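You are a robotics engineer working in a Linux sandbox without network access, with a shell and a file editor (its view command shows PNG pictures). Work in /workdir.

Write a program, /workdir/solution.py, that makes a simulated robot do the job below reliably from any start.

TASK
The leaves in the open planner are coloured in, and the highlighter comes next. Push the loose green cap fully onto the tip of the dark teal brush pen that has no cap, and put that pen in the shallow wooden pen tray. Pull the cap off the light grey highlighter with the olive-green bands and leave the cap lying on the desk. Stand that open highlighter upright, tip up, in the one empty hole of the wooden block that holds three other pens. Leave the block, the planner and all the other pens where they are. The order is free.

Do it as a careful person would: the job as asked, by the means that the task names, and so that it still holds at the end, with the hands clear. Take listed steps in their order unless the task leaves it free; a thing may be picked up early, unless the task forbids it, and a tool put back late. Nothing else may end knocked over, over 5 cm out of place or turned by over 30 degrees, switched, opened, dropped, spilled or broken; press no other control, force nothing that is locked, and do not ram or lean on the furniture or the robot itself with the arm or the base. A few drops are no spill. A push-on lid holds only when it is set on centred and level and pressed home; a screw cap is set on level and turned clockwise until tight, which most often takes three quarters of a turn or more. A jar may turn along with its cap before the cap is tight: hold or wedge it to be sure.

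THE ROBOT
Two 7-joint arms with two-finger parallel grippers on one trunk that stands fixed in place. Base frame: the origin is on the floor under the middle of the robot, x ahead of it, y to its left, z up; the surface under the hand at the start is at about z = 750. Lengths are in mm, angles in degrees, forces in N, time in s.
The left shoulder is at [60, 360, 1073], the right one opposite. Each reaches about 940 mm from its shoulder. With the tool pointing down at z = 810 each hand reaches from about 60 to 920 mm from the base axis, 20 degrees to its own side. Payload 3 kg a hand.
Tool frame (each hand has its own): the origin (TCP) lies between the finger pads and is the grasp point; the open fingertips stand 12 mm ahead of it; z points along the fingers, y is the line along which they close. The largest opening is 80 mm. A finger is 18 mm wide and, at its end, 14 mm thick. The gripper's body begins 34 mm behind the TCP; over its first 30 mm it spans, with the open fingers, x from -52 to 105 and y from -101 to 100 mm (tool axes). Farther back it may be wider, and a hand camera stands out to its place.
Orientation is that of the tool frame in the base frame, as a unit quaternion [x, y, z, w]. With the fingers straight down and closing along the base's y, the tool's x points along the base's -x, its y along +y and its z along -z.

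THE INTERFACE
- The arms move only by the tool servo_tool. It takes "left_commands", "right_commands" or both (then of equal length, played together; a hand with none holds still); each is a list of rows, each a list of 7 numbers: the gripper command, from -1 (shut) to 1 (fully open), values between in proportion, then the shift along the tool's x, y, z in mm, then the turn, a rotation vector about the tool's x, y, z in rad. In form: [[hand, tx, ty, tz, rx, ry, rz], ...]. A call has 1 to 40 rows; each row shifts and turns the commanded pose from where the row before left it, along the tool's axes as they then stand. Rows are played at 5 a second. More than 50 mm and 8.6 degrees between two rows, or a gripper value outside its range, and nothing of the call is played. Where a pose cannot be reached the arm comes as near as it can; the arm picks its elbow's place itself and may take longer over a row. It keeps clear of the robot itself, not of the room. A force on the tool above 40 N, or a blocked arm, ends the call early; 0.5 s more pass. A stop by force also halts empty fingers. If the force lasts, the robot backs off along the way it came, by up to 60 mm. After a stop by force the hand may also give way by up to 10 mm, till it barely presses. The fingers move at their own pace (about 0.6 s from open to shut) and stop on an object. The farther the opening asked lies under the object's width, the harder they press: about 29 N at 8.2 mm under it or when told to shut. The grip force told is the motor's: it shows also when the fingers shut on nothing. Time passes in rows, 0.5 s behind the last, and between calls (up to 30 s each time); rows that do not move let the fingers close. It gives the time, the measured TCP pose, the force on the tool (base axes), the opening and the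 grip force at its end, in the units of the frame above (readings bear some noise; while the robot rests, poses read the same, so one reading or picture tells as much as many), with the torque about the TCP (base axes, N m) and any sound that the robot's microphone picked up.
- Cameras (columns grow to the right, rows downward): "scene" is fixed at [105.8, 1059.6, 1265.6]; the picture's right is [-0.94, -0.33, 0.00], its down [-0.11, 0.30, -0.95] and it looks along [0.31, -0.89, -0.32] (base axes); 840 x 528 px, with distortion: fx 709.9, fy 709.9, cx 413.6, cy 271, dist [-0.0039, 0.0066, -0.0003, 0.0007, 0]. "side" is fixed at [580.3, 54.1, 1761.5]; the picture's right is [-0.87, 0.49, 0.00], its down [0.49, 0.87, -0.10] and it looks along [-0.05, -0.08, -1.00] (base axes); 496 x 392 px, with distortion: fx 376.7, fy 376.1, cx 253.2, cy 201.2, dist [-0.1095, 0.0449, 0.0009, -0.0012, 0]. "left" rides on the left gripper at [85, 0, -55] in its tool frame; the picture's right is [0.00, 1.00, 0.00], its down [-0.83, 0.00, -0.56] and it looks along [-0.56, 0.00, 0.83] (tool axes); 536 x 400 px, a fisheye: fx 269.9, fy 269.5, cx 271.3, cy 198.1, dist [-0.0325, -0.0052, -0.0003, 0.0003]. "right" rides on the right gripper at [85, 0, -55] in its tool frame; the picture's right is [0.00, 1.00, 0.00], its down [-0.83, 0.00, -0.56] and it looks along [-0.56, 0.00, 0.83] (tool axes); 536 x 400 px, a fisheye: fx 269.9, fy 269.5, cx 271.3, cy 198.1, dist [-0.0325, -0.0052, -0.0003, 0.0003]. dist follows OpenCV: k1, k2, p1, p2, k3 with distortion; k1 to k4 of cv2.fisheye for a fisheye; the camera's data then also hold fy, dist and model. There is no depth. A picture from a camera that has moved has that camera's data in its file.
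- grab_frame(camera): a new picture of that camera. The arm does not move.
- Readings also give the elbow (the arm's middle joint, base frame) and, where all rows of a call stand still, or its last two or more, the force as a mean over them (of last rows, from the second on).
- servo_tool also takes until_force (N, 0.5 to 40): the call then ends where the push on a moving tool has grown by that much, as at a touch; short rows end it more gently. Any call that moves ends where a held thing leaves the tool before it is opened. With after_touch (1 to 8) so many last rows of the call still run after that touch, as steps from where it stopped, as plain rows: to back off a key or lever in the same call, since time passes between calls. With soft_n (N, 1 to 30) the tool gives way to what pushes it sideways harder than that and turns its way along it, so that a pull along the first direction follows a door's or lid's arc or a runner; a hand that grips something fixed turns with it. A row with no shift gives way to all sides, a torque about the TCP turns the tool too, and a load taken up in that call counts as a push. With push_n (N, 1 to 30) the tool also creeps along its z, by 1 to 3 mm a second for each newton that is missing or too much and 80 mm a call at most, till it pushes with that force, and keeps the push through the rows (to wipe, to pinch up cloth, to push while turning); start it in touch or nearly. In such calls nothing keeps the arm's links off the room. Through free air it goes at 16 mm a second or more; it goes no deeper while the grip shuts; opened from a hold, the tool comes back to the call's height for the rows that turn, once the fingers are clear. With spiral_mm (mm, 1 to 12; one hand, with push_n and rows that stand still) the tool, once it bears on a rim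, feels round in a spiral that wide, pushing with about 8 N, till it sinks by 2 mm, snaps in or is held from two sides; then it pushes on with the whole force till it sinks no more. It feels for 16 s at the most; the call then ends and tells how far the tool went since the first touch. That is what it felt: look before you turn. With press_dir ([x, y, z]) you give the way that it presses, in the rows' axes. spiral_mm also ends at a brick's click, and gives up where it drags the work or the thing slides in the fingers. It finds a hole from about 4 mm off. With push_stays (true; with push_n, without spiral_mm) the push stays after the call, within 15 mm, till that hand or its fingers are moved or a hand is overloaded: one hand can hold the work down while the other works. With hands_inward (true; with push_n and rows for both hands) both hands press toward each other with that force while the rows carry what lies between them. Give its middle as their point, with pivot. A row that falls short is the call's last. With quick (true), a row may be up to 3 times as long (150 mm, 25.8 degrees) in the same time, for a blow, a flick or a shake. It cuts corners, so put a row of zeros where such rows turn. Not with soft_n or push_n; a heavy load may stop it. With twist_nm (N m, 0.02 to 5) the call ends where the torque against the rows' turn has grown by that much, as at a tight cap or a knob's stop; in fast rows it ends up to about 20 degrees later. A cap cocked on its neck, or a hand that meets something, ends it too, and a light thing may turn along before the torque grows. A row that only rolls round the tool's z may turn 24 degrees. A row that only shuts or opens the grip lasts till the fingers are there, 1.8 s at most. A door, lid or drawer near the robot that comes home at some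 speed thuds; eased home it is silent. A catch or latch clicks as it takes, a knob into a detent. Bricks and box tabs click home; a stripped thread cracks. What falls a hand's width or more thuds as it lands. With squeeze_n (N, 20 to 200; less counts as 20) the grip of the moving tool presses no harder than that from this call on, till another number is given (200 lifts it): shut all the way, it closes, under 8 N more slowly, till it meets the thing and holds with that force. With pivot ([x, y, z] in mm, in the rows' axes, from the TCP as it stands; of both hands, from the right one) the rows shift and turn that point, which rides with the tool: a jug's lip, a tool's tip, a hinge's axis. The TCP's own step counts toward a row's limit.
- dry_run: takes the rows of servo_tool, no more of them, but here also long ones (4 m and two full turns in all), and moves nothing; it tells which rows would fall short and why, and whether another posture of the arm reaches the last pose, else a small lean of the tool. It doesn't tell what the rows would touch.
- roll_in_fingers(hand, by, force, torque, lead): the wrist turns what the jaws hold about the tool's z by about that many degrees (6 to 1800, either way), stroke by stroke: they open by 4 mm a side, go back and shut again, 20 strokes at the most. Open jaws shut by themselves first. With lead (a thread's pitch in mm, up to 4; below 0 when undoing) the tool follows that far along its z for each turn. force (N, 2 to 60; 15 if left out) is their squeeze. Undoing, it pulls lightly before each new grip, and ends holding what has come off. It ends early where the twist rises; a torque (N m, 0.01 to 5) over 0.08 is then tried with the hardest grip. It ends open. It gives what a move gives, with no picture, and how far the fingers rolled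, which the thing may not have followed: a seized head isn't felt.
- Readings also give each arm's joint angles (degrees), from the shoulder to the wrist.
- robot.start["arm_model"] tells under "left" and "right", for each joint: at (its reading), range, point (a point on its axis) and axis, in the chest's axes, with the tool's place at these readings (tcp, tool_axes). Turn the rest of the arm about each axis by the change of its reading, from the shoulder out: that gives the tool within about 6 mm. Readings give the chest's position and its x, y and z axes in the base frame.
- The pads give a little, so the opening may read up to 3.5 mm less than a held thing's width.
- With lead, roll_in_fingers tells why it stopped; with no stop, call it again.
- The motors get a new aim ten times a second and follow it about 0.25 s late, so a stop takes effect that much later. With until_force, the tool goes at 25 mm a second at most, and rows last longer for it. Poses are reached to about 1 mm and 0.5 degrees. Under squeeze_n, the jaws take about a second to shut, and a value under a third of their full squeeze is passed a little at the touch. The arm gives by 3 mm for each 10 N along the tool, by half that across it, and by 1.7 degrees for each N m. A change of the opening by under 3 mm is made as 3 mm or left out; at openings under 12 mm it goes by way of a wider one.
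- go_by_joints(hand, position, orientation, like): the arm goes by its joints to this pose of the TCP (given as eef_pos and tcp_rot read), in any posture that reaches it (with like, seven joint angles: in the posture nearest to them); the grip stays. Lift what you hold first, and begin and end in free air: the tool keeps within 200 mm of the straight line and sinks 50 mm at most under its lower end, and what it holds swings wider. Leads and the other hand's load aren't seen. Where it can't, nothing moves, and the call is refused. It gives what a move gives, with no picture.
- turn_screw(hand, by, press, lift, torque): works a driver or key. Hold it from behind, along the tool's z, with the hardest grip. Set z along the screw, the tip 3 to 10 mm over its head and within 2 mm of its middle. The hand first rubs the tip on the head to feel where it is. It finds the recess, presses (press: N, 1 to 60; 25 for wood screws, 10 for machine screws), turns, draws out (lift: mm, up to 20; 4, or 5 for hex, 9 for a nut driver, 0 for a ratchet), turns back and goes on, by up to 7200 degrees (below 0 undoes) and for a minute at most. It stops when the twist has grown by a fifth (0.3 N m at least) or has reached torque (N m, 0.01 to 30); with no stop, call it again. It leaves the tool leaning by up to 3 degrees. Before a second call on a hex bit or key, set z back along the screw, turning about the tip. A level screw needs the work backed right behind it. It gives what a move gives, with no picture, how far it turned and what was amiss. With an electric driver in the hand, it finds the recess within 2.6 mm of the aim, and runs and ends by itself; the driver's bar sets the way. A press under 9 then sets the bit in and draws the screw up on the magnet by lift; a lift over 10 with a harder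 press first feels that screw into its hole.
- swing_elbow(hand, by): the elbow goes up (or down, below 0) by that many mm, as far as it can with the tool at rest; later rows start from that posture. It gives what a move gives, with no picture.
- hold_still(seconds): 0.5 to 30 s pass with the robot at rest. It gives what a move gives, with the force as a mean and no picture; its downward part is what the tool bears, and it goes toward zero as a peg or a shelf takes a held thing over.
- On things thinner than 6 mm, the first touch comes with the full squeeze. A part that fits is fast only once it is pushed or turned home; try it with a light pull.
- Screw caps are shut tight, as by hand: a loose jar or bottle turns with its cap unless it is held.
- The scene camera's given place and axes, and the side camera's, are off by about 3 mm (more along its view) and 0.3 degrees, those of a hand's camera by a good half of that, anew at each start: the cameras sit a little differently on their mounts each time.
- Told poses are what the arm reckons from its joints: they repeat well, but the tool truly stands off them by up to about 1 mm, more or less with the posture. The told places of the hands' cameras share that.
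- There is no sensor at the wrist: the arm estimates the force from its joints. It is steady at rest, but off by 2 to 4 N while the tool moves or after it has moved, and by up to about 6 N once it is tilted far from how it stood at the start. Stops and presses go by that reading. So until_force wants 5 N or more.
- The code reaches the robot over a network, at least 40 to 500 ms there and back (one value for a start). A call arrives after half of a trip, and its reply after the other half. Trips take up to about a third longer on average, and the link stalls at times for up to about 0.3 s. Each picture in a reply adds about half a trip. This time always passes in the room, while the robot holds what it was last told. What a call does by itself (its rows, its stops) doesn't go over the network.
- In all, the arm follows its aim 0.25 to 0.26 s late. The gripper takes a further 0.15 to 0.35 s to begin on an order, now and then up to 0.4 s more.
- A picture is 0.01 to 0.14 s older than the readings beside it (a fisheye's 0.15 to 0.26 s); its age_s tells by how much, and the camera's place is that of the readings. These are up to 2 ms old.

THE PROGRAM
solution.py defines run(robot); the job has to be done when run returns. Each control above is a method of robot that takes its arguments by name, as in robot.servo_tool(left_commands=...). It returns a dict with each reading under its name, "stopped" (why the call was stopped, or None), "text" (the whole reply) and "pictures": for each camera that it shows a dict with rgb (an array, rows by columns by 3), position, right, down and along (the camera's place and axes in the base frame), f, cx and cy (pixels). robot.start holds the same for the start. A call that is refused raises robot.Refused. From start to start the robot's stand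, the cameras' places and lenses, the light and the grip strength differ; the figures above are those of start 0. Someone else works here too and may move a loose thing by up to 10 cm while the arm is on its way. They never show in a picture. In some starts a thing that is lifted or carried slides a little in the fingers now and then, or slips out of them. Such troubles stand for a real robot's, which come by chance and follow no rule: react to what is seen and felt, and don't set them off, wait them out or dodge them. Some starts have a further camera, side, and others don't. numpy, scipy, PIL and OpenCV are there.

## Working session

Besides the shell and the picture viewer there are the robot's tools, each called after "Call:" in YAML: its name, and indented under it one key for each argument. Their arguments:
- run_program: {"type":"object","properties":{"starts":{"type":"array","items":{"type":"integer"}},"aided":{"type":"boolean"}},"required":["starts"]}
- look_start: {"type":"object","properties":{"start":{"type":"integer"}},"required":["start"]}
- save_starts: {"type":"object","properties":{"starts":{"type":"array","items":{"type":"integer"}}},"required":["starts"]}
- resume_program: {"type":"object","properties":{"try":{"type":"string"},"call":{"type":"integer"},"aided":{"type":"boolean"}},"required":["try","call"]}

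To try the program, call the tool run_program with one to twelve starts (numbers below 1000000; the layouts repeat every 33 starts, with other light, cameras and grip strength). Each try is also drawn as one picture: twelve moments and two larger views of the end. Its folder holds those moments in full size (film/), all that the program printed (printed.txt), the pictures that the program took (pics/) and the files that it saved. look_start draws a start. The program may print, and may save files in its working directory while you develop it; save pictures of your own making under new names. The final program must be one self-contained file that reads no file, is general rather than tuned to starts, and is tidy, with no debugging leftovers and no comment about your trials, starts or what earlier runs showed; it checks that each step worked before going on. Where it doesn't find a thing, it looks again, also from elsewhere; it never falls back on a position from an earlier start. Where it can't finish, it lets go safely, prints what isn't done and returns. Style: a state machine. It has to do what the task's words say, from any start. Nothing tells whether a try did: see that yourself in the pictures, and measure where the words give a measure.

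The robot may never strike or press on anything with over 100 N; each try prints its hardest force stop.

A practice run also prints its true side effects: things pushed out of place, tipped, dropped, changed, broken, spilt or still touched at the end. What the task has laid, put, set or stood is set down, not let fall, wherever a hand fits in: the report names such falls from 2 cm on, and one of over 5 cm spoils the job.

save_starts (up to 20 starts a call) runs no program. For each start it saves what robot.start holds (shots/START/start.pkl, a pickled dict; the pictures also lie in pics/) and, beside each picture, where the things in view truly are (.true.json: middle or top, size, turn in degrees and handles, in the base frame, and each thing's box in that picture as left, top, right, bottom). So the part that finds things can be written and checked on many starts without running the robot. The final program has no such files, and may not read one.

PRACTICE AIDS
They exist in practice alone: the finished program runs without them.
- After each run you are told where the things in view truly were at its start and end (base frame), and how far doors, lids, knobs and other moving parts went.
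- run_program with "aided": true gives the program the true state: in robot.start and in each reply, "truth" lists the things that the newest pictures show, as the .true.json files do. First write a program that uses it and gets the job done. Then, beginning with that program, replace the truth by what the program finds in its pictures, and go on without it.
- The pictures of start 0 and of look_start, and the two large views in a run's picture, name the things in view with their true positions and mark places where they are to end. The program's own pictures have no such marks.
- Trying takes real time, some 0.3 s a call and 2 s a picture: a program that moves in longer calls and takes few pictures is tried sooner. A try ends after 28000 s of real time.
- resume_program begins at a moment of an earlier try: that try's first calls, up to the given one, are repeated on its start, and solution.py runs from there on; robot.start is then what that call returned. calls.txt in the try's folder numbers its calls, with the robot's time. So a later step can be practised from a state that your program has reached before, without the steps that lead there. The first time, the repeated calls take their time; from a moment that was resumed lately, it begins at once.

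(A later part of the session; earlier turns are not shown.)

Call:
run_program:
  starts: [64,65,66,67,68,69,70,71,72,73,74,75]

```text
start 64: the program ran to its end; ended at 280 s after 126 calls; force stops 0; side effects: none; picture: runs/037_start64/film.png
truly, at the start (base frame, mm): sage brush pen middle [768.0, -104.0, 767.0], turned 13.0 degrees; pen tray top [450.0, -150.0, 755.0], turned -90.0 degrees; olive highlighter middle [418.0, 100.0, 756.0], turned -90.0 degrees; marker stand's hole top [520.0, 256.0, 754.0], turned 90.0 degrees; blush highlighter cap middle [521.0, 230.0, 872.0], turned 180.0 degrees; sepia fineliner cap middle [521.0, 204.0, 872.0], turned 180.0 degrees; black fineliner cap middle [521.0, 178.0, 872.0], turned 180.0 degrees; blush highlighter middle [520.0, 230.0, 816.0], turned 180.0 degrees; sepia fineliner middle [520.0, 204.0, 816.0], turned 180.0 degrees; black fineliner middle [520.0, 178.0, 816.0], turned 180.0 degrees; marker stand middle [520.0, 217.0, 779.0], turned 90.0 degrees; binder clip lever middle [701.0, 181.0, 765.0], turned to 32.9 degrees (shut 0.0, open 67.0); sand brush pen middle [561.0, 330.0, 755.0], turned 90.0 degrees; wire binder clip middle [698.0, 192.0, 752.0], turned 107.0 degrees; brick pen cap middle [520.0, -167.0, 761.0], turned -90.0 degrees; mist pen cap middle [522.0, -147.0, 761.0], turned -90.0 degrees
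truly, at the end (base frame, mm): sage brush pen middle [455.0, -219.0, 761.0], turned 107.0 degrees; pen tray top [450.0, -150.0, 755.0], turned -90.0 degrees; olive highlighter middle [520.0, 257.0, 816.0], turned 0.0 degrees; marker stand's hole top [520.0, 256.0, 754.0], turned 90.0 degrees; olive highlighter cap middle [644.0, -247.0, 755.0], turned -171.0 degrees; rose brush pen middle [717.0, -217.0, 755.0], turned 154.0 degrees; black fineliner cap middle [521.0, 178.0, 872.0], turned 180.0 degrees; sepia fineliner cap middle [521.0, 204.0, 872.0], turned 180.0 degrees; eraser middle [580.0, -420.0, 756.0], turned -70.0 degrees; brick pen cap middle [520.0, -167.0, 761.0], turned -90.0 degrees; rose pen cap middle [751.0, -149.0, 756.0], turned 154.0 degrees; left calendar page middle [727.0, 116.0, 762.0], its own corners [[609.0, 146.0, 764.0], [653.0, 15.0, 759.0], [847.0, 84.0, 759.0], [799.0, 214.0, 764.0]], 100% lying open; blush highlighter cap middle [521.0, 230.0, 872.0], turned 180.0 degrees; mist pen cap middle [522.0, -147.0, 761.0], turned -90.0 degrees; planner cover middle [726.0, 118.0, 757.0], turned to 177.9 degrees (shut 0.0, open 180.0); binder clip lever middle [701.0, 180.0, 765.0], turned to 32.2 degrees (shut 0.0, open 67.0)
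truly, parts that move: binder clip lever turns from 0 (shut) to 67 (open) degrees: 32.9 at the start, 32.2 to 32.9 on the way, 32.2 at the end; binder clip lever turns from 0 (shut) to 67 (open) degrees: 32.9 at the start, 32.2 to 34.2 on the way, 32.3 at the end; planner cover turns from 0 (shut) to 180 (open) degrees: 177.9 at the start, 177.9 to 177.9 on the way, 177.9 at the end; binder clip lever turns from 0 (shut) to 68 (open) degrees: 31.4 at the start, 31.4 to 31.4 on the way, 31.4 at the end; label printer's power key slides from 0 (shut) to 2 (open) mm: -0 at the start, -0 to -0 on the way, -0 at the end

start 65: the program ran to its end; ended at 290 s after 126 calls; force stops 0; side effects: none; picture: runs/037_start65/film.png
truly, at the start (base frame, mm): sage brush pen middle [768.0, -104.0, 767.0], turned 13.0 degrees; pen tray top [450.0, -150.0, 755.0], turned -90.0 degrees; olive highlighter middle [418.0, 100.0, 756.0], turned -90.0 degrees; marker stand's hole top [520.0, 256.0, 754.0], turned 90.0 degrees; blush highlighter cap middle [521.0, 230.0, 872.0], turned 180.0 degrees; sepia fineliner cap middle [521.0, 204.0, 872.0], turned 180.0 degrees; black fineliner cap middle [521.0, 178.0, 872.0], turned 180.0 degrees; blush highlighter middle [520.0, 230.0, 816.0], turned 180.0 degrees; sepia fineliner middle [520.0, 204.0, 816.0], turned 180.0 degrees; black fineliner middle [520.0, 178.0, 816.0], turned 180.0 degrees; marker stand middle [520.0, 217.0, 779.0], turned 90.0 degrees; sand brush pen middle [561.0, 330.0, 755.0], turned 90.0 degrees; binder clip lever middle [701.0, 181.0, 765.0], turned to 32.9 degrees (shut 0.0, open 67.0); brick pen cap middle [520.0, -167.0, 761.0], turned -90.0 degrees; rose brush pen middle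 [717.0, -217.0, 755.0], turned 154.0 degrees; mist pen cap middle [522.0, -147.0, 761.0], turned -90.0 degrees
truly, at the end (base frame, mm): sage brush pen middle [454.0, -220.0, 761.0], turned 106.0 degrees; pen tray top [450.0, -150.0, 755.0], turned -90.0 degrees; olive highlighter middle [520.0, 256.0, 816.0], turned 1.0 degrees; marker stand's hole top [520.0, 256.0, 754.0], turned 90.0 degrees; olive highlighter cap middle [642.0, -249.0, 755.0], turned -170.0 degrees; rose brush pen middle [717.0, -217.0, 755.0], turned 154.0 degrees; black fineliner cap middle [521.0, 178.0, 872.0], turned 180.0 degrees; sepia fineliner cap middle [521.0, 204.0, 872.0], turned 180.0 degrees; eraser middle [580.0, -420.0, 756.0], turned -70.0 degrees; brick pen cap middle [520.0, -167.0, 761.0], turned -90.0 degrees; rose pen cap middle [751.0, -149.0, 756.0], turned 154.0 degrees; left calendar page middle [727.0, 116.0, 762.0], its own corners [[609.0, 146.0, 764.0], [653.0, 16.0, 759.0], [847.0, 84.0, 759.0], [799.0, 214.0, 764.0]], 100% lying open; blush highlighter cap middle [521.0, 230.0, 872.0], turned 180.0 degrees; planner cover middle [726.0, 118.0, 757.0], turned to 177.9 degrees (shut 0.0, open 180.0); mist pen cap middle [522.0, -147.0, 761.0], turned -90.0 degrees; binder clip lever middle [702.0, 180.0, 765.0], turned to 32.4 degrees (shut 0.0, open 67.0)
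truly, parts that move: binder clip lever turns from 0 (shut) to 67 (open) degrees: 32.9 at the start, 32 to 33 on the way, 32.4 at the end; binder clip lever turns from 0 (shut) to 67 (open) degrees: 32.9 at the start, 32.2 to 34 on the way, 34 at the end; planner cover turns from 0 (shut) to 180 (open) degrees: 177.9 at the start, 177.9 to 177.9 on the way, 177.9 at the end; binder clip lever turns from 0 (shut) to 68 (open) degrees: 31.4 at the start, 31.4 to 31.4 on the way, 31.4 at the end; label printer's power key slides from 0 (shut) to 2 (open) mm: -0 at the start, -0 to -0 on the way, -0 at the end

start 66: the program ran to its end; ended at 280 s after 127 calls; force stops 0; side effects: none; picture: runs/037_start66/film.png
truly, at the start (base frame, mm): sage brush pen middle [818.0, -104.0, 767.0], turned 13.0 degrees; pen tray top [500.0, -150.0, 755.0], turned -90.0 degrees; olive highlighter middle [468.0, 100.0, 756.0], turned -90.0 degrees; marker stand's hole top [570.0, 256.0, 754.0], turned 90.0 degrees; blush highlighter cap middle [571.0, 230.0, 872.0], turned 180.0 degrees; sepia fineliner cap middle [571.0, 204.0, 872.0], turned 180.0 degrees; black fineliner cap middle [571.0, 178.0, 872.0], turned 180.0 degrees; blush highlighter middle [570.0, 230.0, 816.0], turned 180.0 degrees; sepia fineliner middle [570.0, 204.0, 816.0], turned 180.0 degrees; black fineliner middle [570.0, 178.0, 816.0], turned 180.0 degrees; marker stand middle [570.0, 217.0, 779.0], turned 90.0 degrees; sand pen cap middle [535.0, 330.0, 756.0], turned 90.0 degrees; ochre pen cap middle [535.0, 380.0, 756.0], turned 90.0 degrees; sand brush pen middle [611.0, 330.0, 755.0], turned 90.0 degrees; brick pen cap middle [570.0, -167.0, 761.0], turned -90.0 degrees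; ochre brush pen middle [611.0, 380.0, 755.0], turned 90.0 degrees
truly, at the end (base frame, mm): sage brush pen middle [505.0, -219.0, 761.0], turned 107.0 degrees; pen tray top [500.0, -150.0, 755.0], turned -90.0 degrees; olive highlighter middle [569.0, 257.0, 816.0], turned -1.0 degrees; marker stand's hole top [570.0, 256.0, 754.0], turned 90.0 degrees; olive highlighter cap middle [647.0, -251.0, 755.0], turned -170.0 degrees; black fineliner cap middle [571.0, 178.0, 872.0], turned 180.0 degrees; sepia fineliner cap middle [571.0, 204.0, 872.0], turned 180.0 degrees; blush highlighter cap middle [571.0, 230.0, 872.0], turned 180.0 degrees; rose brush pen middle [767.0, -217.0, 755.0], turned 154.0 degrees; brick pen cap middle [570.0, -167.0, 761.0], turned -90.0 degrees; eraser middle [630.0, -420.0, 756.0], turned -70.0 degrees; mist pen cap middle [572.0, -147.0, 761.0], turned -90.0 degrees; black fineliner middle [570.0, 178.0, 816.0], turned 180.0 degrees; cocoa pen cap middle [571.0, -126.0, 761.0], turned -90.0 degrees; sepia fineliner middle [570.0, 204.0, 816.0], turned 180.0 degrees; sky pen cap middle [570.0, -106.0, 761.0], turned -90.0 degrees
truly, parts that move: binder clip lever turns from 0 (shut) to 67 (open) degrees: 32.9 at the start, 32.3 to 32.9 on the way, 32.3 at the end; planner cover turns from 0 (shut) to 180 (open) degrees: 177.9 at the start, 177.9 to 177.9 on the way, 177.9 at the end; binder clip lever turns from 0 (shut) to 67 (open) degrees: 32.9 at the start, 32.5 to 33.6 on the way, 33.2 at the end; binder clip lever turns from 0 (shut) to 68 (open) degrees: 31.4 at the start, 31.4 to 31.4 on the way, 31.4 at the end; binder clip lever turns from 0 (shut) to 68 (open) degrees: 31.4 at the start, 31.4 to 31.4 on the way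, 31.4 at the end; label printer's power key slides from 0 (shut) to 2 (open) mm: -0 at the start, -0 to -0 on the way, -0 at the end

start 67: the program ran to its end; ended at 274 s after 125 calls; force stops 0; side effects: none; picture: runs/037_start67/film.png
truly, at the start (base frame, mm): sage brush pen middle [768.0, -154.0, 767.0], turned 13.0 degrees; pen tray top [450.0, -200.0, 755.0], turned -90.0 degrees; olive highlighter middle [418.0, 50.0, 756.0], turned -90.0 degrees; marker stand's hole top [520.0, 206.0, 754.0], turned 90.0 degrees; blush highlighter cap middle [521.0, 180.0, 872.0], turned -180.0 degrees; sepia fineliner cap middle [521.0, 154.0, 872.0], turned -180.0 degrees; black fineliner cap middle [521.0, 128.0, 872.0], turned -180.0 degrees; blush highlighter middle [520.0, 180.0, 816.0], turned -180.0 degrees; sepia fineliner middle [520.0, 154.0, 816.0], turned -180.0 degrees; black fineliner middle [520.0, 128.0, 816.0], turned -180.0 degrees; brick pen cap middle [520.0, -217.0, 761.0], turned -90.0 degrees; brick brush pen middle [445.0, -217.0, 760.0], turned -90.0 degrees; mist pen cap middle [522.0, -197.0, 761.0], turned -90.0 degrees; mist brush pen middle [447.0, -197.0, 760.0], turned -90.0 degrees; cocoa pen cap middle [521.0, -176.0, 761.0], turned -90.0 degrees; pen tray middle [450.0, -200.0, 758.0], turned -90.0 degrees
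truly, at the end (base frame, mm): sage brush pen middle [455.0, -268.0, 761.0], turned 106.0 degrees; pen tray top [450.0, -200.0, 755.0], turned -90.0 degrees; olive highlighter middle [520.0, 206.0, 816.0], turned -1.0 degrees; marker stand's hole top [520.0, 206.0, 754.0], turned 90.0 degrees; olive highlighter cap middle [639.0, -254.0, 755.0], turned 90.0 degrees; rose brush pen middle [717.0, -267.0, 755.0], turned 154.0 degrees; black fineliner cap middle [521.0, 128.0, 872.0], turned 180.0 degrees; sepia fineliner cap middle [521.0, 154.0, 872.0], turned 180.0 degrees; rose pen cap middle [751.0, -199.0, 756.0], turned 154.0 degrees; brick pen cap middle [520.0, -217.0, 761.0], turned -90.0 degrees; blush highlighter cap middle [521.0, 180.0, 872.0], turned 180.0 degrees; mist pen cap middle [522.0, -196.0, 761.0], turned -90.0 degrees; cocoa pen cap middle [521.0, -176.0, 761.0], turned -90.0 degrees; binder clip lever middle [701.0, 130.0, 765.0], turned to 32.4 degrees (shut 0.0, open 67.0); left calendar page middle [727.0, 66.0, 762.0], its own corners [[609.0, 96.0, 764.0], [653.0, -34.0, 759.0], [847.0, 35.0, 759.0], [799.0, 164.0, 764.0]], 100% lying open; sky pen cap middle [520.0, -155.0, 761.0], turned -90.0 degrees
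truly, parts that move: binder clip lever turns from 0 (shut) to 67 (open) degrees: 32.9 at the start, 31.9 to 33.5 on the way, 33.2 at the end; binder clip lever turns from 0 (shut) to 68 (open) degrees: 31.4 at the start, 31.4 to 31.4 on the way, 31.4 at the end; planner cover turns from 0 (shut) to 180 (open) degrees: 177.9 at the start, 177.9 to 177.9 on the way, 177.9 at the end; binder clip lever turns from 0 (shut) to 67 (open) degrees: 32.4 at the start, 32.4 to 32.4 on the way, 32.4 at the end

start 68: the program ran to its end; ended at 282 s after 126 calls; force stops 0; side effects: none; picture: runs/037_start68/film.png
truly, at the start (base frame, mm): sage brush pen middle [768.0, -104.0, 767.0], turned 13.0 degrees; pen tray top [450.0, -150.0, 755.0], turned -90.0 degrees; olive highlighter middle [418.0, 100.0, 756.0], turned -90.0 degrees; marker stand's hole top [520.0, 256.0, 754.0], turned 90.0 degrees; blush highlighter cap middle [521.0, 230.0, 872.0], turned 180.0 degrees; sepia fineliner cap middle [521.0, 204.0, 872.0], turned 180.0 degrees; black fineliner cap middle [521.0, 178.0, 872.0], turned 180.0 degrees; blush highlighter middle [520.0, 230.0, 816.0], turned 180.0 degrees; sepia fineliner middle [520.0, 204.0, 816.0], turned 180.0 degrees; black fineliner middle [520.0, 178.0, 816.0], turned 180.0 degrees; marker stand middle [520.0, 217.0, 779.0], turned 90.0 degrees; binder clip lever middle [701.0, 181.0, 765.0], turned to 32.9 degrees (shut 0.0, open 67.0); wire binder clip middle [698.0, 192.0, 752.0], turned 107.0 degrees; sand brush pen middle [561.0, 330.0, 755.0], turned 90.0 degrees; left calendar page middle [727.0, 116.0, 762.0], its own corners [[609.0, 146.0, 764.0], [653.0, 16.0, 759.0], [847.0, 84.0, 759.0],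 [799.0, 214.0, 764.0]], 100% lying open; planner cover middle [726.0, 118.0, 757.0], turned to 177.9 degrees (shut 0.0, open 180.0)
truly, at the end (base frame, mm): sage brush pen middle [456.0, -219.0, 761.0], turned 106.0 degrees; pen tray top [450.0, -150.0, 755.0], turned -90.0 degrees; olive highlighter middle [521.0, 257.0, 816.0], turned 0.0 degrees; marker stand's hole top [520.0, 256.0, 754.0], turned 90.0 degrees; olive highlighter cap middle [643.0, -250.0, 755.0], turned -170.0 degrees; rose brush pen middle [717.0, -217.0, 755.0], turned 154.0 degrees; black fineliner cap middle [521.0, 178.0, 872.0], turned 180.0 degrees; sepia fineliner cap middle [521.0, 204.0, 872.0], turned 180.0 degrees; eraser middle [580.0, -420.0, 756.0], turned -70.0 degrees; brick pen cap middle [520.0, -167.0, 761.0], turned -90.0 degrees; rose pen cap middle [751.0, -149.0, 756.0], turned 154.0 degrees; left calendar page middle [727.0, 116.0, 762.0], its own corners [[609.0, 146.0, 764.0], [653.0, 16.0, 759.0], [847.0, 84.0, 759.0], [799.0, 214.0, 764.0]], 100% lying open; blush highlighter cap middle [521.0, 230.0, 872.0], turned 180.0 degrees; mist pen cap middle [522.0, -147.0, 761.0], turned -90.0 degrees; planner cover middle [726.0, 118.0, 757.0], turned to 177.9 degrees (shut 0.0, open 180.0); binder clip lever middle [701.0, 180.0, 765.0], turned to 32.3 degrees (shut 0.0, open 67.0)
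truly, parts that move: binder clip lever turns from 0 (shut) to 67 (open) degrees: 32.9 at the start, 32.3 to 33.8 on the way, 32.3 at the end; planner cover turns from 0 (shut) to 180 (open) degrees: 177.9 at the start, 177.9 to 177.9 on the way, 177.9 at the end; binder clip lever turns from 0 (shut) to 67 (open) degrees: 32.9 at the start, 32.1 to 33.1 on the way, 32.1 at the end; binder clip lever turns from 0 (shut) to 68 (open) degrees: 31.4 at the start, 31.4 to 31.4 on the way, 31.4 at the end; label printer's power key slides from 0 (shut) to 2 (open) mm: -0 at the start, -0 to -0 on the way, -0 at the end

start 69: the program ran to its end; ended at 651 s after 283 calls; force stops 0; side effects: none; picture: runs/037_start69/film.png
truly, at the start (base frame, mm): sage brush pen middle [818.0, -104.0, 767.0], turned 13.0 degrees; pen tray top [500.0, -150.0, 755.0], turned -90.0 degrees; olive highlighter middle [468.0, 100.0, 756.0], turned -90.0 degrees; marker stand's hole top [570.0, 256.0, 754.0], turned 90.0 degrees; blush highlighter cap middle [571.0, 230.0, 872.0], turned 180.0 degrees; sepia fineliner cap middle [571.0, 204.0, 872.0], turned 180.0 degrees; black fineliner cap middle [571.0, 178.0, 872.0], turned 180.0 degrees; blush highlighter middle [570.0, 230.0, 816.0], turned 180.0 degrees; sepia fineliner middle [570.0, 204.0, 816.0], turned 180.0 degrees; black fineliner middle [570.0, 178.0, 816.0], turned 180.0 degrees; marker stand middle [570.0, 217.0, 779.0], turned 90.0 degrees; sand pen cap middle [535.0, 330.0, 756.0], turned 90.0 degrees; brick pen cap middle [570.0, -167.0, 761.0], turned -90.0 degrees; mist pen cap middle [572.0, -147.0, 761.0], turned -90.0 degrees; ochre pen cap middle [535.0, 380.0, 756.0], turned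 90.0 degrees; cocoa pen cap middle [571.0, -126.0, 761.0], turned -90.0 degrees
truly, at the end (base frame, mm): sage brush pen middle [506.0, -222.0, 761.0], turned 106.0 degrees; pen tray top [500.0, -150.0, 755.0], turned -90.0 degrees; olive highlighter middle [570.0, 254.0, 816.0], turned 1.0 degrees; marker stand's hole top [570.0, 254.0, 754.0], turned 90.0 degrees; olive highlighter cap middle [648.0, -249.0, 755.0], turned -169.0 degrees; black fineliner cap middle [572.0, 178.0, 872.0], turned 180.0 degrees; sepia fineliner cap middle [571.0, 201.0, 872.0], turned 180.0 degrees; blush highlighter cap middle [571.0, 227.0, 872.0], turned 180.0 degrees; rose brush pen middle [767.0, -217.0, 755.0], turned 154.0 degrees; brick pen cap middle [570.0, -167.0, 761.0], turned -90.0 degrees; eraser middle [630.0, -420.0, 756.0], turned -70.0 degrees; mist pen cap middle [572.0, -147.0, 761.0], turned -90.0 degrees; black fineliner middle [571.0, 178.0, 816.0], turned 180.0 degrees; cocoa pen cap middle [571.0, -126.0, 761.0], turned -90.0 degrees; sepia fineliner middle [570.0, 201.0, 816.0], turned 180.0 degrees; sky pen cap middle [570.0, -106.0, 761.0], turned -90.0 degrees
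truly, parts that move: binder clip lever turns from 0 (shut) to 67 (open) degrees: 32.9 at the start, 32 to 32.9 on the way, 32 at the end; planner cover turns from 0 (shut) to 180 (open) degrees: 177.9 at the start, 177.9 to 177.9 on the way, 177.9 at the end; binder clip lever turns from 0 (shut) to 67 (open) degrees: 32.9 at the start, 32 to 32.9 on the way, 32 at the end; binder clip lever turns from 0 (shut) to 68 (open) degrees: 31.4 at the start, 31.4 to 31.4 on the way, 31.4 at the end; binder clip lever turns from 0 (shut) to 68 (open) degrees: 31.4 at the start, 31.4 to 31.4 on the way, 31.4 at the end; label printer's power key slides from 0 (shut) to 2 (open) mm: -0 at the start, -0 to -0 on the way, -0 at the end; print key slides from 0 (shut) to 2 (open) mm: -0 at the start, -0 to -0 on the way, -0 at the end; ink pad lid turns from 0 (shut) to 175 (open) degrees: -0 at the start, -0 to -0 on the way, -0 at the end
Trouble while trying to set the green cap on the brush pen: stopped in row 9 (left hand): the held thing left the tool; the commanded pose is now the measured one
Trouble while trying to set the green cap on the brush pen: the left hand has lost its load
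Trouble while trying to set the green cap on the brush pen: the green cap is not where it was
Trouble while trying to lay the highlighter's cap on the desk: the right hand has lost its load
Trouble while trying to lay the highlighter's cap on the desk: the highlighter's cap is not where it was
Trouble while trying to lay the highlighter's cap on the desk: the fingers did not get round the highlighter's cap alone
Trouble while trying to stand the highlighter in the block: the highlighter and the hole do not show
Trouble while trying to stand the highlighter in the block: the open highlighter has slid in the fingers

start 70: the program ran to its end; ended at 306 s after 125 calls; force stops 0; side effects: none; picture: runs/037_start70/film.png
truly, at the start (base frame, mm): sage brush pen middle [768.0, -154.0, 767.0], turned 13.0 degrees; pen tray top [450.0, -200.0, 755.0], turned -90.0 degrees; olive highlighter middle [418.0, 50.0, 756.0], turned -90.0 degrees; marker stand's hole top [520.0, 206.0, 754.0], turned 90.0 degrees; blush highlighter cap middle [521.0, 180.0, 872.0], turned -180.0 degrees; sepia fineliner cap middle [521.0, 154.0, 872.0], turned -180.0 degrees; black fineliner cap middle [521.0, 128.0, 872.0], turned -180.0 degrees; blush highlighter middle [520.0, 180.0, 816.0], turned -180.0 degrees; sepia fineliner middle [520.0, 154.0, 816.0], turned -180.0 degrees; black fineliner middle [520.0, 128.0, 816.0], turned -180.0 degrees; marker stand middle [520.0, 167.0, 779.0], turned 90.0 degrees; sand pen cap middle [485.0, 280.0, 756.0], turned 90.0 degrees; sand brush pen middle [561.0, 280.0, 755.0], turned 90.0 degrees; rose brush pen middle [717.0, -267.0, 755.0], turned 154.0 degrees; ochre pen cap middle [485.0, 330.0, 756.0], turned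 90.0 degrees; brick pen cap middle [520.0, -217.0, 761.0], turned -90.0 degrees
truly, at the end (base frame, mm): sage brush pen middle [456.0, -268.0, 761.0], turned 107.0 degrees; pen tray top [450.0, -200.0, 755.0], turned -90.0 degrees; olive highlighter middle [520.0, 207.0, 816.0], turned 2.0 degrees; marker stand's hole top [520.0, 206.0, 754.0], turned 90.0 degrees; olive highlighter cap middle [640.0, -253.0, 755.0], turned 90.0 degrees; rose brush pen middle [717.0, -267.0, 755.0], turned 154.0 degrees; black fineliner cap middle [521.0, 128.0, 872.0], turned 180.0 degrees; sepia fineliner cap middle [521.0, 154.0, 872.0], turned 180.0 degrees; rose pen cap middle [751.0, -199.0, 756.0], turned 154.0 degrees; brick pen cap middle [520.0, -217.0, 761.0], turned -90.0 degrees; blush highlighter cap middle [521.0, 180.0, 872.0], turned 180.0 degrees; mist pen cap middle [522.0, -196.0, 761.0], turned -90.0 degrees; cocoa pen cap middle [521.0, -176.0, 761.0], turned -90.0 degrees; binder clip lever middle [701.0, 131.0, 765.0], turned to 32.3 degrees (shut 0.0, open 67.0); sky pen cap middle [520.0, -155.0, 761.0], turned -90.0 degrees; left calendar page middle [727.0, 66.0, 762.0], its own corners [[609.0, 96.0, 764.0], [653.0, -34.0, 759.0], [847.0, 35.0, 759.0], [799.0, 164.0, 764.0]], 100% lying open
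truly, parts that move: binder clip lever turns from 0 (shut) to 67 (open) degrees: 32.9 at the start, 32.1 to 34.2 on the way, 32.3 at the end; binder clip lever turns from 0 (shut) to 68 (open) degrees: 31.4 at the start, 31.4 to 31.4 on the way, 31.4 at the end; planner cover turns from 0 (shut) to 180 (open) degrees: 177.9 at the start, 177.9 to 177.9 on the way, 177.9 at the end; binder clip lever turns from 0 (shut) to 67 (open) degrees: 32.3 at the start, 32.3 to 32.3 on the way, 32.3 at the end; binder clip lever turns from 0 (shut) to 68 (open) degrees: 31.4 at the start, 31.4 to 31.4 on the way, 31.4 at the end

start 71: the program ran to its end; ended at 291 s after 126 calls; force stops 0; side effects: none; picture: runs/037_start71/film.png
truly, at the start (base frame, mm): sage brush pen middle [768.0, -104.0, 767.0], turned 13.0 degrees; pen tray top [450.0, -150.0, 755.0], turned -90.0 degrees; olive highlighter middle [418.0, 100.0, 756.0], turned -90.0 degrees; marker stand's hole top [520.0, 256.0, 754.0], turned 90.0 degrees; blush highlighter cap middle [521.0, 230.0, 872.0], turned 180.0 degrees; sepia fineliner cap middle [521.0, 204.0, 872.0], turned 180.0 degrees; black fineliner cap middle [521.0, 178.0, 872.0], turned 180.0 degrees; blush highlighter middle [520.0, 230.0, 816.0], turned 180.0 degrees; sepia fineliner middle [520.0, 204.0, 816.0], turned 180.0 degrees; black fineliner middle [520.0, 178.0, 816.0], turned 180.0 degrees; marker stand middle [520.0, 217.0, 779.0], turned 90.0 degrees; sand pen cap middle [485.0, 330.0, 756.0], turned 90.0 degrees; sand brush pen middle [561.0, 330.0, 755.0], turned 90.0 degrees; ochre pen cap middle [485.0, 380.0, 756.0], turned 90.0 degrees; ochre brush pen middle [561.0, 380.0, 755.0],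 turned 90.0 degrees; binder clip lever middle [701.0, 181.0, 765.0], turned to 32.9 degrees (shut 0.0, open 67.0)
truly, at the end (base frame, mm): sage brush pen middle [455.0, -221.0, 761.0], turned 106.0 degrees; pen tray top [450.0, -150.0, 755.0], turned -90.0 degrees; olive highlighter middle [521.0, 258.0, 816.0], turned 0.0 degrees; marker stand's hole top [520.0, 256.0, 754.0], turned 90.0 degrees; olive highlighter cap middle [643.0, -248.0, 755.0], turned -149.0 degrees; rose brush pen middle [717.0, -217.0, 755.0], turned 154.0 degrees; black fineliner cap middle [521.0, 178.0, 872.0], turned 180.0 degrees; sepia fineliner cap middle [521.0, 204.0, 872.0], turned 180.0 degrees; eraser middle [580.0, -420.0, 756.0], turned -70.0 degrees; brick pen cap middle [520.0, -167.0, 761.0], turned -90.0 degrees; rose pen cap middle [751.0, -149.0, 756.0], turned 154.0 degrees; left calendar page middle [727.0, 116.0, 762.0], its own corners [[609.0, 146.0, 764.0], [653.0, 16.0, 759.0], [847.0, 84.0, 759.0], [799.0, 214.0, 764.0]], 100% lying open; blush highlighter cap middle [521.0, 230.0, 872.0], turned 180.0 degrees; planner cover middle [726.0, 118.0, 757.0], turned to 177.9 degrees (shut 0.0, open 180.0); mist pen cap middle [522.0, -147.0, 761.0], turned -90.0 degrees; binder clip lever middle [701.0, 180.0, 765.0], turned to 32.2 degrees (shut 0.0, open 67.0)
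truly, parts that move: binder clip lever turns from 0 (shut) to 67 (open) degrees: 32.9 at the start, 32.2 to 32.9 on the way, 32.2 at the end; binder clip lever turns from 0 (shut) to 67 (open) degrees: 32.9 at the start, 32.8 to 33.4 on the way, 33.4 at the end; planner cover turns from 0 (shut) to 180 (open) degrees: 177.9 at the start, 177.9 to 177.9 on the way, 177.9 at the end; binder clip lever turns from 0 (shut) to 68 (open) degrees: 31.4 at the start, 31.4 to 31.4 on the way, 31.4 at the end; label printer's power key slides from 0 (shut) to 2 (open) mm: -0 at the start, -0 to -0 on the way, -0 at the end

start 72: the program ran to its end; ended at 769 s after 276 calls; force stops 0; side effects: none; picture: runs/037_start72/film.png
truly, at the start (base frame, mm): sage brush pen middle [818.0, -104.0, 767.0], turned 13.0 degrees; pen tray top [500.0, -150.0, 755.0], turned -90.0 degrees; olive highlighter middle [468.0, 100.0, 756.0], turned -90.0 degrees; marker stand's hole top [570.0, 256.0, 754.0], turned 90.0 degrees; blush highlighter cap middle [571.0, 230.0, 872.0], turned -180.0 degrees; sepia fineliner cap middle [571.0, 204.0, 872.0], turned -180.0 degrees; black fineliner cap middle [571.0, 178.0, 872.0], turned -180.0 degrees; blush highlighter middle [570.0, 230.0, 816.0], turned -180.0 degrees; sepia fineliner middle [570.0, 204.0, 816.0], turned -180.0 degrees; black fineliner middle [570.0, 178.0, 816.0], turned -180.0 degrees; brick brush pen middle [495.0, -167.0, 760.0], turned -90.0 degrees; mist brush pen middle [497.0, -147.0, 760.0], turned -90.0 degrees; marker stand middle [570.0, 217.0, 779.0], turned 90.0 degrees; sand pen cap middle [535.0, 330.0, 756.0], turned 90.0 degrees; sand brush pen middle [611.0, 330.0, 755.0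], turned 90.0 degrees; cocoa brush pen middle [496.0, -126.0, 760.0], turned -90.0 degrees
truly, at the end (base frame, mm): sage brush pen middle [506.0, -218.0, 761.0], turned 106.0 degrees; pen tray top [500.0, -150.0, 755.0], turned -90.0 degrees; olive highlighter middle [568.0, 255.0, 816.0], turned 0.0 degrees; marker stand's hole top [570.0, 256.0, 754.0], turned 90.0 degrees; olive highlighter cap middle [645.0, -246.0, 755.0], turned -170.0 degrees; black fineliner cap middle [571.0, 178.0, 872.0], turned -180.0 degrees; sepia fineliner cap middle [571.0, 204.0, 872.0], turned -180.0 degrees; blush highlighter cap middle [571.0, 230.0, 872.0], turned -180.0 degrees; rose brush pen middle [767.0, -217.0, 755.0], turned 154.0 degrees; brick pen cap middle [570.0, -167.0, 761.0], turned -90.0 degrees; eraser middle [630.0, -420.0, 756.0], turned -70.0 degrees; mist pen cap middle [572.0, -147.0, 761.0], turned -90.0 degrees; cocoa pen cap middle [571.0, -126.0, 761.0], turned -90.0 degrees; black fineliner middle [570.0, 178.0, 816.0], turned -180.0 degrees; sepia fineliner middle [570.0, 204.0, 816.0], turned -180.0 degrees; sky pen cap middle [570.0, -106.0, 761.0], turned -90.0 degrees
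truly, parts that move: binder clip lever turns from 0 (shut) to 67 (open) degrees: 32.9 at the start, 32.1 to 32.9 on the way, 32.3 at the end; planner cover turns from 0 (shut) to 180 (open) degrees: 177.9 at the start, 177.9 to 177.9 on the way, 177.9 at the end; binder clip lever turns from 0 (shut) to 67 (open) degrees: 32.9 at the start, 32.2 to 33.3 on the way, 33.3 at the end; binder clip lever turns from 0 (shut) to 68 (open) degrees: 31.4 at the start, 31.4 to 31.4 on the way, 31.4 at the end; binder clip lever turns from 0 (shut) to 68 (open) degrees: 31.4 at the start, 31.4 to 31.4 on the way, 31.4 at the end; label printer's power key slides from 0 (shut) to 2 (open) mm: -0 at the start, -0 to -0 on the way, -0 at the end; print key slides from 0 (shut) to 2 (open) mm: -0 at the start, -0 to -0 on the way, -0 at the end; cassette flap turns from 0 (shut) to 110 (open) degrees: -0 at the start, -0 to -0 on the way, -0 at the end
Trouble while trying to set the green cap on the brush pen: the left hand has lost its load
Trouble while trying to set the green cap on the brush pen: the left hand has lost its load
Trouble while trying to set the green cap on the brush pen: the left hand has lost its load
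Trouble while trying to set the green cap on the brush pen: the green cap is not where it was
Trouble while trying to set the green cap on the brush pen: the green cap is nowhere to be seen

start 73: the program ran to its end; ended at 278 s after 125 calls; force stops 0; side effects: none; picture: runs/037_start73/film.png
truly, at the start (base frame, mm): sage brush pen middle [768.0, -154.0, 767.0], turned 13.0 degrees; pen tray top [450.0, -200.0, 755.0], turned -90.0 degrees; olive highlighter middle [418.0, 50.0, 756.0], turned -90.0 degrees; marker stand's hole top [520.0, 206.0, 754.0], turned 90.0 degrees; blush highlighter cap middle [521.0, 180.0, 872.0], turned -180.0 degrees; sepia fineliner cap middle [521.0, 154.0, 872.0], turned -180.0 degrees; black fineliner cap middle [521.0, 128.0, 872.0], turned -180.0 degrees; blush highlighter middle [520.0, 180.0, 816.0], turned -180.0 degrees; sepia fineliner middle [520.0, 154.0, 816.0], turned -180.0 degrees; black fineliner middle [520.0, 128.0, 816.0], turned -180.0 degrees; marker stand middle [520.0, 167.0, 779.0], turned 90.0 degrees; sand brush pen middle [561.0, 280.0, 755.0], turned 90.0 degrees; ochre brush pen middle [561.0, 330.0, 755.0], turned 90.0 degrees; sand pen cap middle [485.0, 280.0, 756.0], turned 90.0 degrees; brick pen cap middle [520.0, -217.0, 761.0], turned -90.0 degrees; ochre pen cap middle [485.0, 330.0, 756.0], turned 90.0 degrees
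truly, at the end (base frame, mm): sage brush pen middle [455.0, -272.0, 761.0], turned 106.0 degrees; pen tray top [450.0, -200.0, 755.0], turned -90.0 degrees; olive highlighter middle [520.0, 207.0, 816.0], turned 0.0 degrees; marker stand's hole top [520.0, 207.0, 754.0], turned 90.0 degrees; olive highlighter cap middle [647.0, -254.0, 755.0], turned 89.0 degrees; rose brush pen middle [717.0, -267.0, 755.0], turned 154.0 degrees; black fineliner cap middle [521.0, 128.0, 872.0], turned 180.0 degrees; sepia fineliner cap middle [521.0, 154.0, 872.0], turned 180.0 degrees; rose pen cap middle [751.0, -199.0, 756.0], turned 154.0 degrees; brick pen cap middle [520.0, -217.0, 761.0], turned -90.0 degrees; blush highlighter cap middle [521.0, 180.0, 872.0], turned 180.0 degrees; mist pen cap middle [522.0, -197.0, 761.0], turned -90.0 degrees; cocoa pen cap middle [521.0, -176.0, 761.0], turned -90.0 degrees; binder clip lever middle [701.0, 131.0, 765.0], turned to 32.3 degrees (shut 0.0, open 67.0); sky pen cap middle [520.0, -156.0, 761.0], turned -90.0 degrees; left calendar page middle [727.0, 66.0, 762.0], its own corners [[609.0, 96.0, 764.0], [653.0, -34.0, 759.0], [847.0, 35.0, 759.0], [799.0, 164.0, 764.0]], 100% lying open
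truly, parts that move: binder clip lever turns from 0 (shut) to 67 (open) degrees: 32.9 at the start, 32.3 to 33.9 on the way, 33.9 at the end; binder clip lever turns from 0 (shut) to 68 (open) degrees: 31.4 at the start, 31.4 to 31.4 on the way, 31.4 at the end; planner cover turns from 0 (shut) to 180 (open) degrees: 177.9 at the start, 177.9 to 177.9 on the way, 177.9 at the end; binder clip lever turns from 0 (shut) to 67 (open) degrees: 32.8 at the start, 32.3 to 32.8 on the way, 32.3 at the end; binder clip lever turns from 0 (shut) to 68 (open) degrees: 31.4 at the start, 31.4 to 31.4 on the way, 31.4 at the end

start 74: the program ran to its end; ended at 290 s after 126 calls; force stops 0; side effects: none; picture: runs/037_start74/film.png
truly, at the start (base frame, mm): sage brush pen middle [768.0, -104.0, 767.0], turned 13.0 degrees; pen tray top [450.0, -150.0, 755.0], turned -90.0 degrees; olive highlighter middle [418.0, 100.0, 756.0], turned -90.0 degrees; marker stand's hole top [520.0, 256.0, 754.0], turned 90.0 degrees; blush highlighter cap middle [521.0, 230.0, 872.0], turned 180.0 degrees; sepia fineliner cap middle [521.0, 204.0, 872.0], turned 180.0 degrees; black fineliner cap middle [521.0, 178.0, 872.0], turned 180.0 degrees; blush highlighter middle [520.0, 230.0, 816.0], turned 180.0 degrees; sepia fineliner middle [520.0, 204.0, 816.0], turned 180.0 degrees; black fineliner middle [520.0, 178.0, 816.0], turned 180.0 degrees; marker stand middle [520.0, 217.0, 779.0], turned 90.0 degrees; brick pen cap middle [520.0, -167.0, 761.0], turned -90.0 degrees; mist pen cap middle [522.0, -147.0, 761.0], turned -90.0 degrees; cocoa pen cap middle [521.0, -126.0, 761.0], turned -90.0 degrees; sand pen cap middle [485.0, 330.0, 756.0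], turned 90.0 degrees; sky pen cap middle [520.0, -106.0, 761.0], turned -90.0 degrees
truly, at the end (base frame, mm): sage brush pen middle [454.0, -219.0, 761.0], turned 107.0 degrees; pen tray top [450.0, -150.0, 755.0], turned -90.0 degrees; olive highlighter middle [520.0, 256.0, 816.0], turned 1.0 degrees; marker stand's hole top [520.0, 256.0, 754.0], turned 90.0 degrees; olive highlighter cap middle [644.0, -249.0, 755.0], turned -168.0 degrees; rose brush pen middle [717.0, -217.0, 755.0], turned 154.0 degrees; black fineliner cap middle [521.0, 178.0, 872.0], turned 180.0 degrees; sepia fineliner cap middle [521.0, 204.0, 872.0], turned 180.0 degrees; eraser middle [580.0, -420.0, 756.0], turned -70.0 degrees; brick pen cap middle [520.0, -167.0, 761.0], turned -90.0 degrees; rose pen cap middle [751.0, -149.0, 756.0], turned 154.0 degrees; left calendar page middle [727.0, 116.0, 762.0], its own corners [[609.0, 146.0, 764.0], [653.0, 16.0, 759.0], [847.0, 84.0, 759.0], [799.0, 214.0, 764.0]], 100% lying open; blush highlighter cap middle [521.0, 230.0, 872.0], turned 180.0 degrees; mist pen cap middle [522.0, -147.0, 761.0], turned -90.0 degrees; planner cover middle [726.0, 118.0, 757.0], turned to 177.9 degrees (shut 0.0, open 180.0); binder clip lever middle [701.0, 180.0, 765.0], turned to 32.5 degrees (shut 0.0, open 67.0)
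truly, parts that move: binder clip lever turns from 0 (shut) to 67 (open) degrees: 32.9 at the start, 31.9 to 33.8 on the way, 33.8 at the end; planner cover turns from 0 (shut) to 180 (open) degrees: 177.9 at the start, 177.9 to 177.9 on the way, 177.9 at the end; binder clip lever turns from 0 (shut) to 68 (open) degrees: 31.4 at the start, 31.4 to 31.4 on the way, 31.4 at the end; binder clip lever turns from 0 (shut) to 67 (open) degrees: 32.9 at the start, 31.9 to 32.9 on the way, 32.5 at the end; label printer's power key slides from 0 (shut) to 2 (open) mm: -0 at the start, -0 to -0 on the way, -0 at the end

start 75: the program ran to its end; ended at 295 s after 127 calls; force stops 0; side effects: none; picture: runs/037_start75/film.png
truly, at the start (base frame, mm): sage brush pen middle [818.0, -104.0, 767.0], turned 13.0 degrees; pen tray top [500.0, -150.0, 755.0], turned -90.0 degrees; olive highlighter middle [468.0, 100.0, 756.0], turned -90.0 degrees; marker stand's hole top [570.0, 256.0, 754.0], turned 90.0 degrees; blush highlighter cap middle [571.0, 230.0, 872.0], turned 180.0 degrees; sepia fineliner cap middle [571.0, 204.0, 872.0], turned 180.0 degrees; black fineliner cap middle [571.0, 178.0, 872.0], turned 180.0 degrees; blush highlighter middle [570.0, 230.0, 816.0], turned 180.0 degrees; sepia fineliner middle [570.0, 204.0, 816.0], turned 180.0 degrees; black fineliner middle [570.0, 178.0, 816.0], turned 180.0 degrees; marker stand middle [570.0, 217.0, 779.0], turned 90.0 degrees; sand brush pen middle [611.0, 330.0, 755.0], turned 90.0 degrees; sand pen cap middle [535.0, 330.0, 756.0], turned 90.0 degrees; ochre brush pen middle [611.0, 380.0, 755.0], turned 90.0 degrees; ochre pen cap middle [535.0, 380.0, 756.0], turned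 90.0 degrees; binder clip lever middle [751.0, 181.0, 765.0], turned to 32.9 degrees (shut 0.0, open 67.0)
truly, at the end (base frame, mm): sage brush pen middle [506.0, -223.0, 761.0], turned 106.0 degrees; pen tray top [500.0, -150.0, 755.0], turned -90.0 degrees; olive highlighter middle [570.0, 256.0, 816.0], turned -1.0 degrees; marker stand's hole top [570.0, 256.0, 754.0], turned 90.0 degrees; olive highlighter cap middle [647.0, -249.0, 755.0], turned -170.0 degrees; black fineliner cap middle [571.0, 178.0, 872.0], turned 180.0 degrees; sepia fineliner cap middle [571.0, 204.0, 872.0], turned 180.0 degrees; rose brush pen middle [767.0, -217.0, 755.0], turned 154.0 degrees; blush highlighter cap middle [571.0, 230.0, 872.0], turned 180.0 degrees; brick pen cap middle [570.0, -167.0, 761.0], turned -90.0 degrees; eraser middle [630.0, -420.0, 756.0], turned -70.0 degrees; mist pen cap middle [572.0, -147.0, 761.0], turned -90.0 degrees; cocoa pen cap middle [571.0, -126.0, 761.0], turned -90.0 degrees; black fineliner middle [570.0, 178.0, 816.0], turned 180.0 degrees; sepia fineliner middle [570.0, 204.0, 816.0], turned 180.0 degrees; sky pen cap middle [570.0, -106.0, 761.0], turned -90.0 degrees
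truly, parts that move: binder clip lever turns from 0 (shut) to 67 (open) degrees: 32.9 at the start, 31.9 to 33.6 on the way, 32.2 at the end; planner cover turns from 0 (shut) to 180 (open) degrees: 177.9 at the start, 177.9 to 177.9 on the way, 177.9 at the end; binder clip lever turns from 0 (shut) to 67 (open) degrees: 32.9 at the start, 32.3 to 33.7 on the way, 33.7 at the end; binder clip lever turns from 0 (shut) to 68 (open) degrees: 31.4 at the start, 31.4 to 31.4 on the way, 31.4 at the end; binder clip lever turns from 0 (shut) to 68 (open) degrees: 31.4 at the start, 31.4 to 31.4 on the way, 31.4 at the end; binder clip lever turns from 0 (shut) to 67 (open) degrees: 33.4 at the start, 33.4 to 33.4 on the way, 33.4 at the end; label printer's power key slides from 0 (shut) to 2 (open) mm: -0 at the start, -0 to -0 on the way, -0 at the end
```

View /workdir/runs/037_start69/film.png

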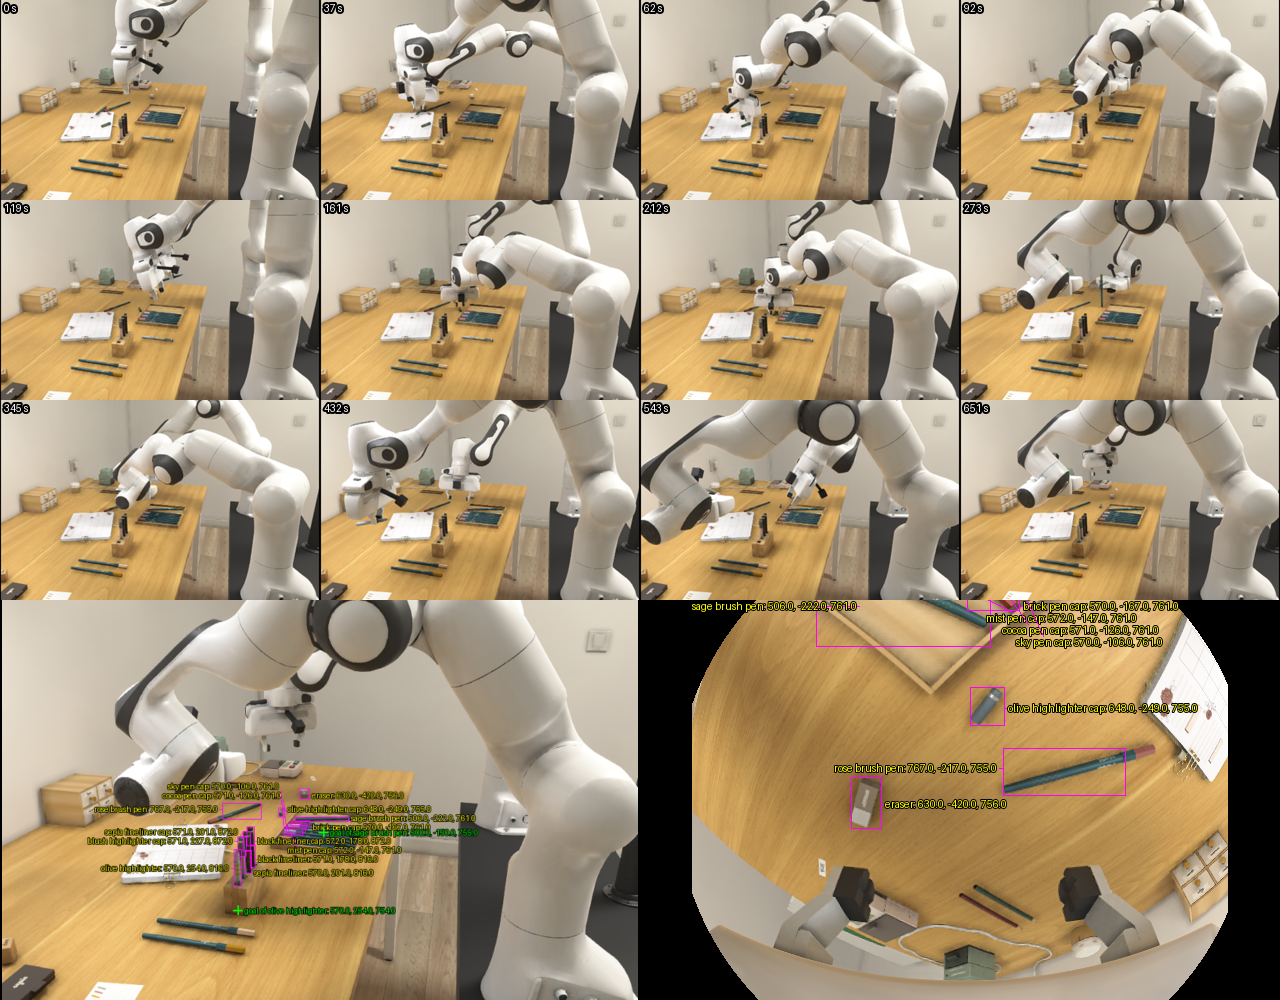

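```bash
cd /workdir; ls runs/037_start69 runs/037_start69/film; ls runs/037_start69/pics | head -8; ls runs/037_start69/pics | wc -l; head -20 runs/037_start69/calls.txt; cat dev/sum.py
```

```text
runs/037_start69:
calls.txt
film
film.png
pics
printed.txt
solution.py

runs/037_start69/film:
00_0s.png
01_37s.png
02_62s.png
03_92s.png
04_119s.png
05_161s.png
06_212s.png
07_273s.png
08_345s.png
09_432s.png
10_543s.png
11_651s.png
000_left.json
000_left.png
000_right.json
000_right.png
000_scene.json
000_scene.png
000_side.json
000_side.png
186
1 2.0 s servo_tool
2 2.1 s grab_frame
3 2.4 s grab_frame
4 5.2 s servo_tool
5 5.3 s grab_frame
6 5.6 s grab_frame
7 25.1 s servo_tool
8 28.9 s servo_tool
9 29.0 s grab_frame
10 30.6 s dry_run
11 30.8 s dry_run
12 33.4 s servo_tool
13 33.5 s grab_frame
14 35.4 s servo_tool
15 35.5 s grab_frame
16 37.0 s servo_tool
17 42.3 s servo_tool
18 44.1 s servo_tool
19 45.9 s servo_tool
20 46.0 s grab_frame
import sys,re,glob
for d in sorted(glob.glob('/workdir/runs/%s_start*'%sys.argv[1]),key=lambda d:int(d.split('start')[1])):
    L=open(d+'/printed.txt').read().splitlines(); print('==',d.split('/')[-1],L[-1][:60] if L else '')
    for l in L:
        if re.search('Trouble|STOP|SHORT|thud|Not done|Traceback|Error|PUT_DOWN|look-alike',l): print('   ',l.strip()[:150])
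    m=[l for l in L if 'MOVE ERR' in l]; print('    moveerr',len(m),'dry',sum('DRY' in l for l in L),'touches',sum(' touch ' in l for l in L),'hole',[l.split()[4] for l in L if 'open highlighter  ' in l])
```

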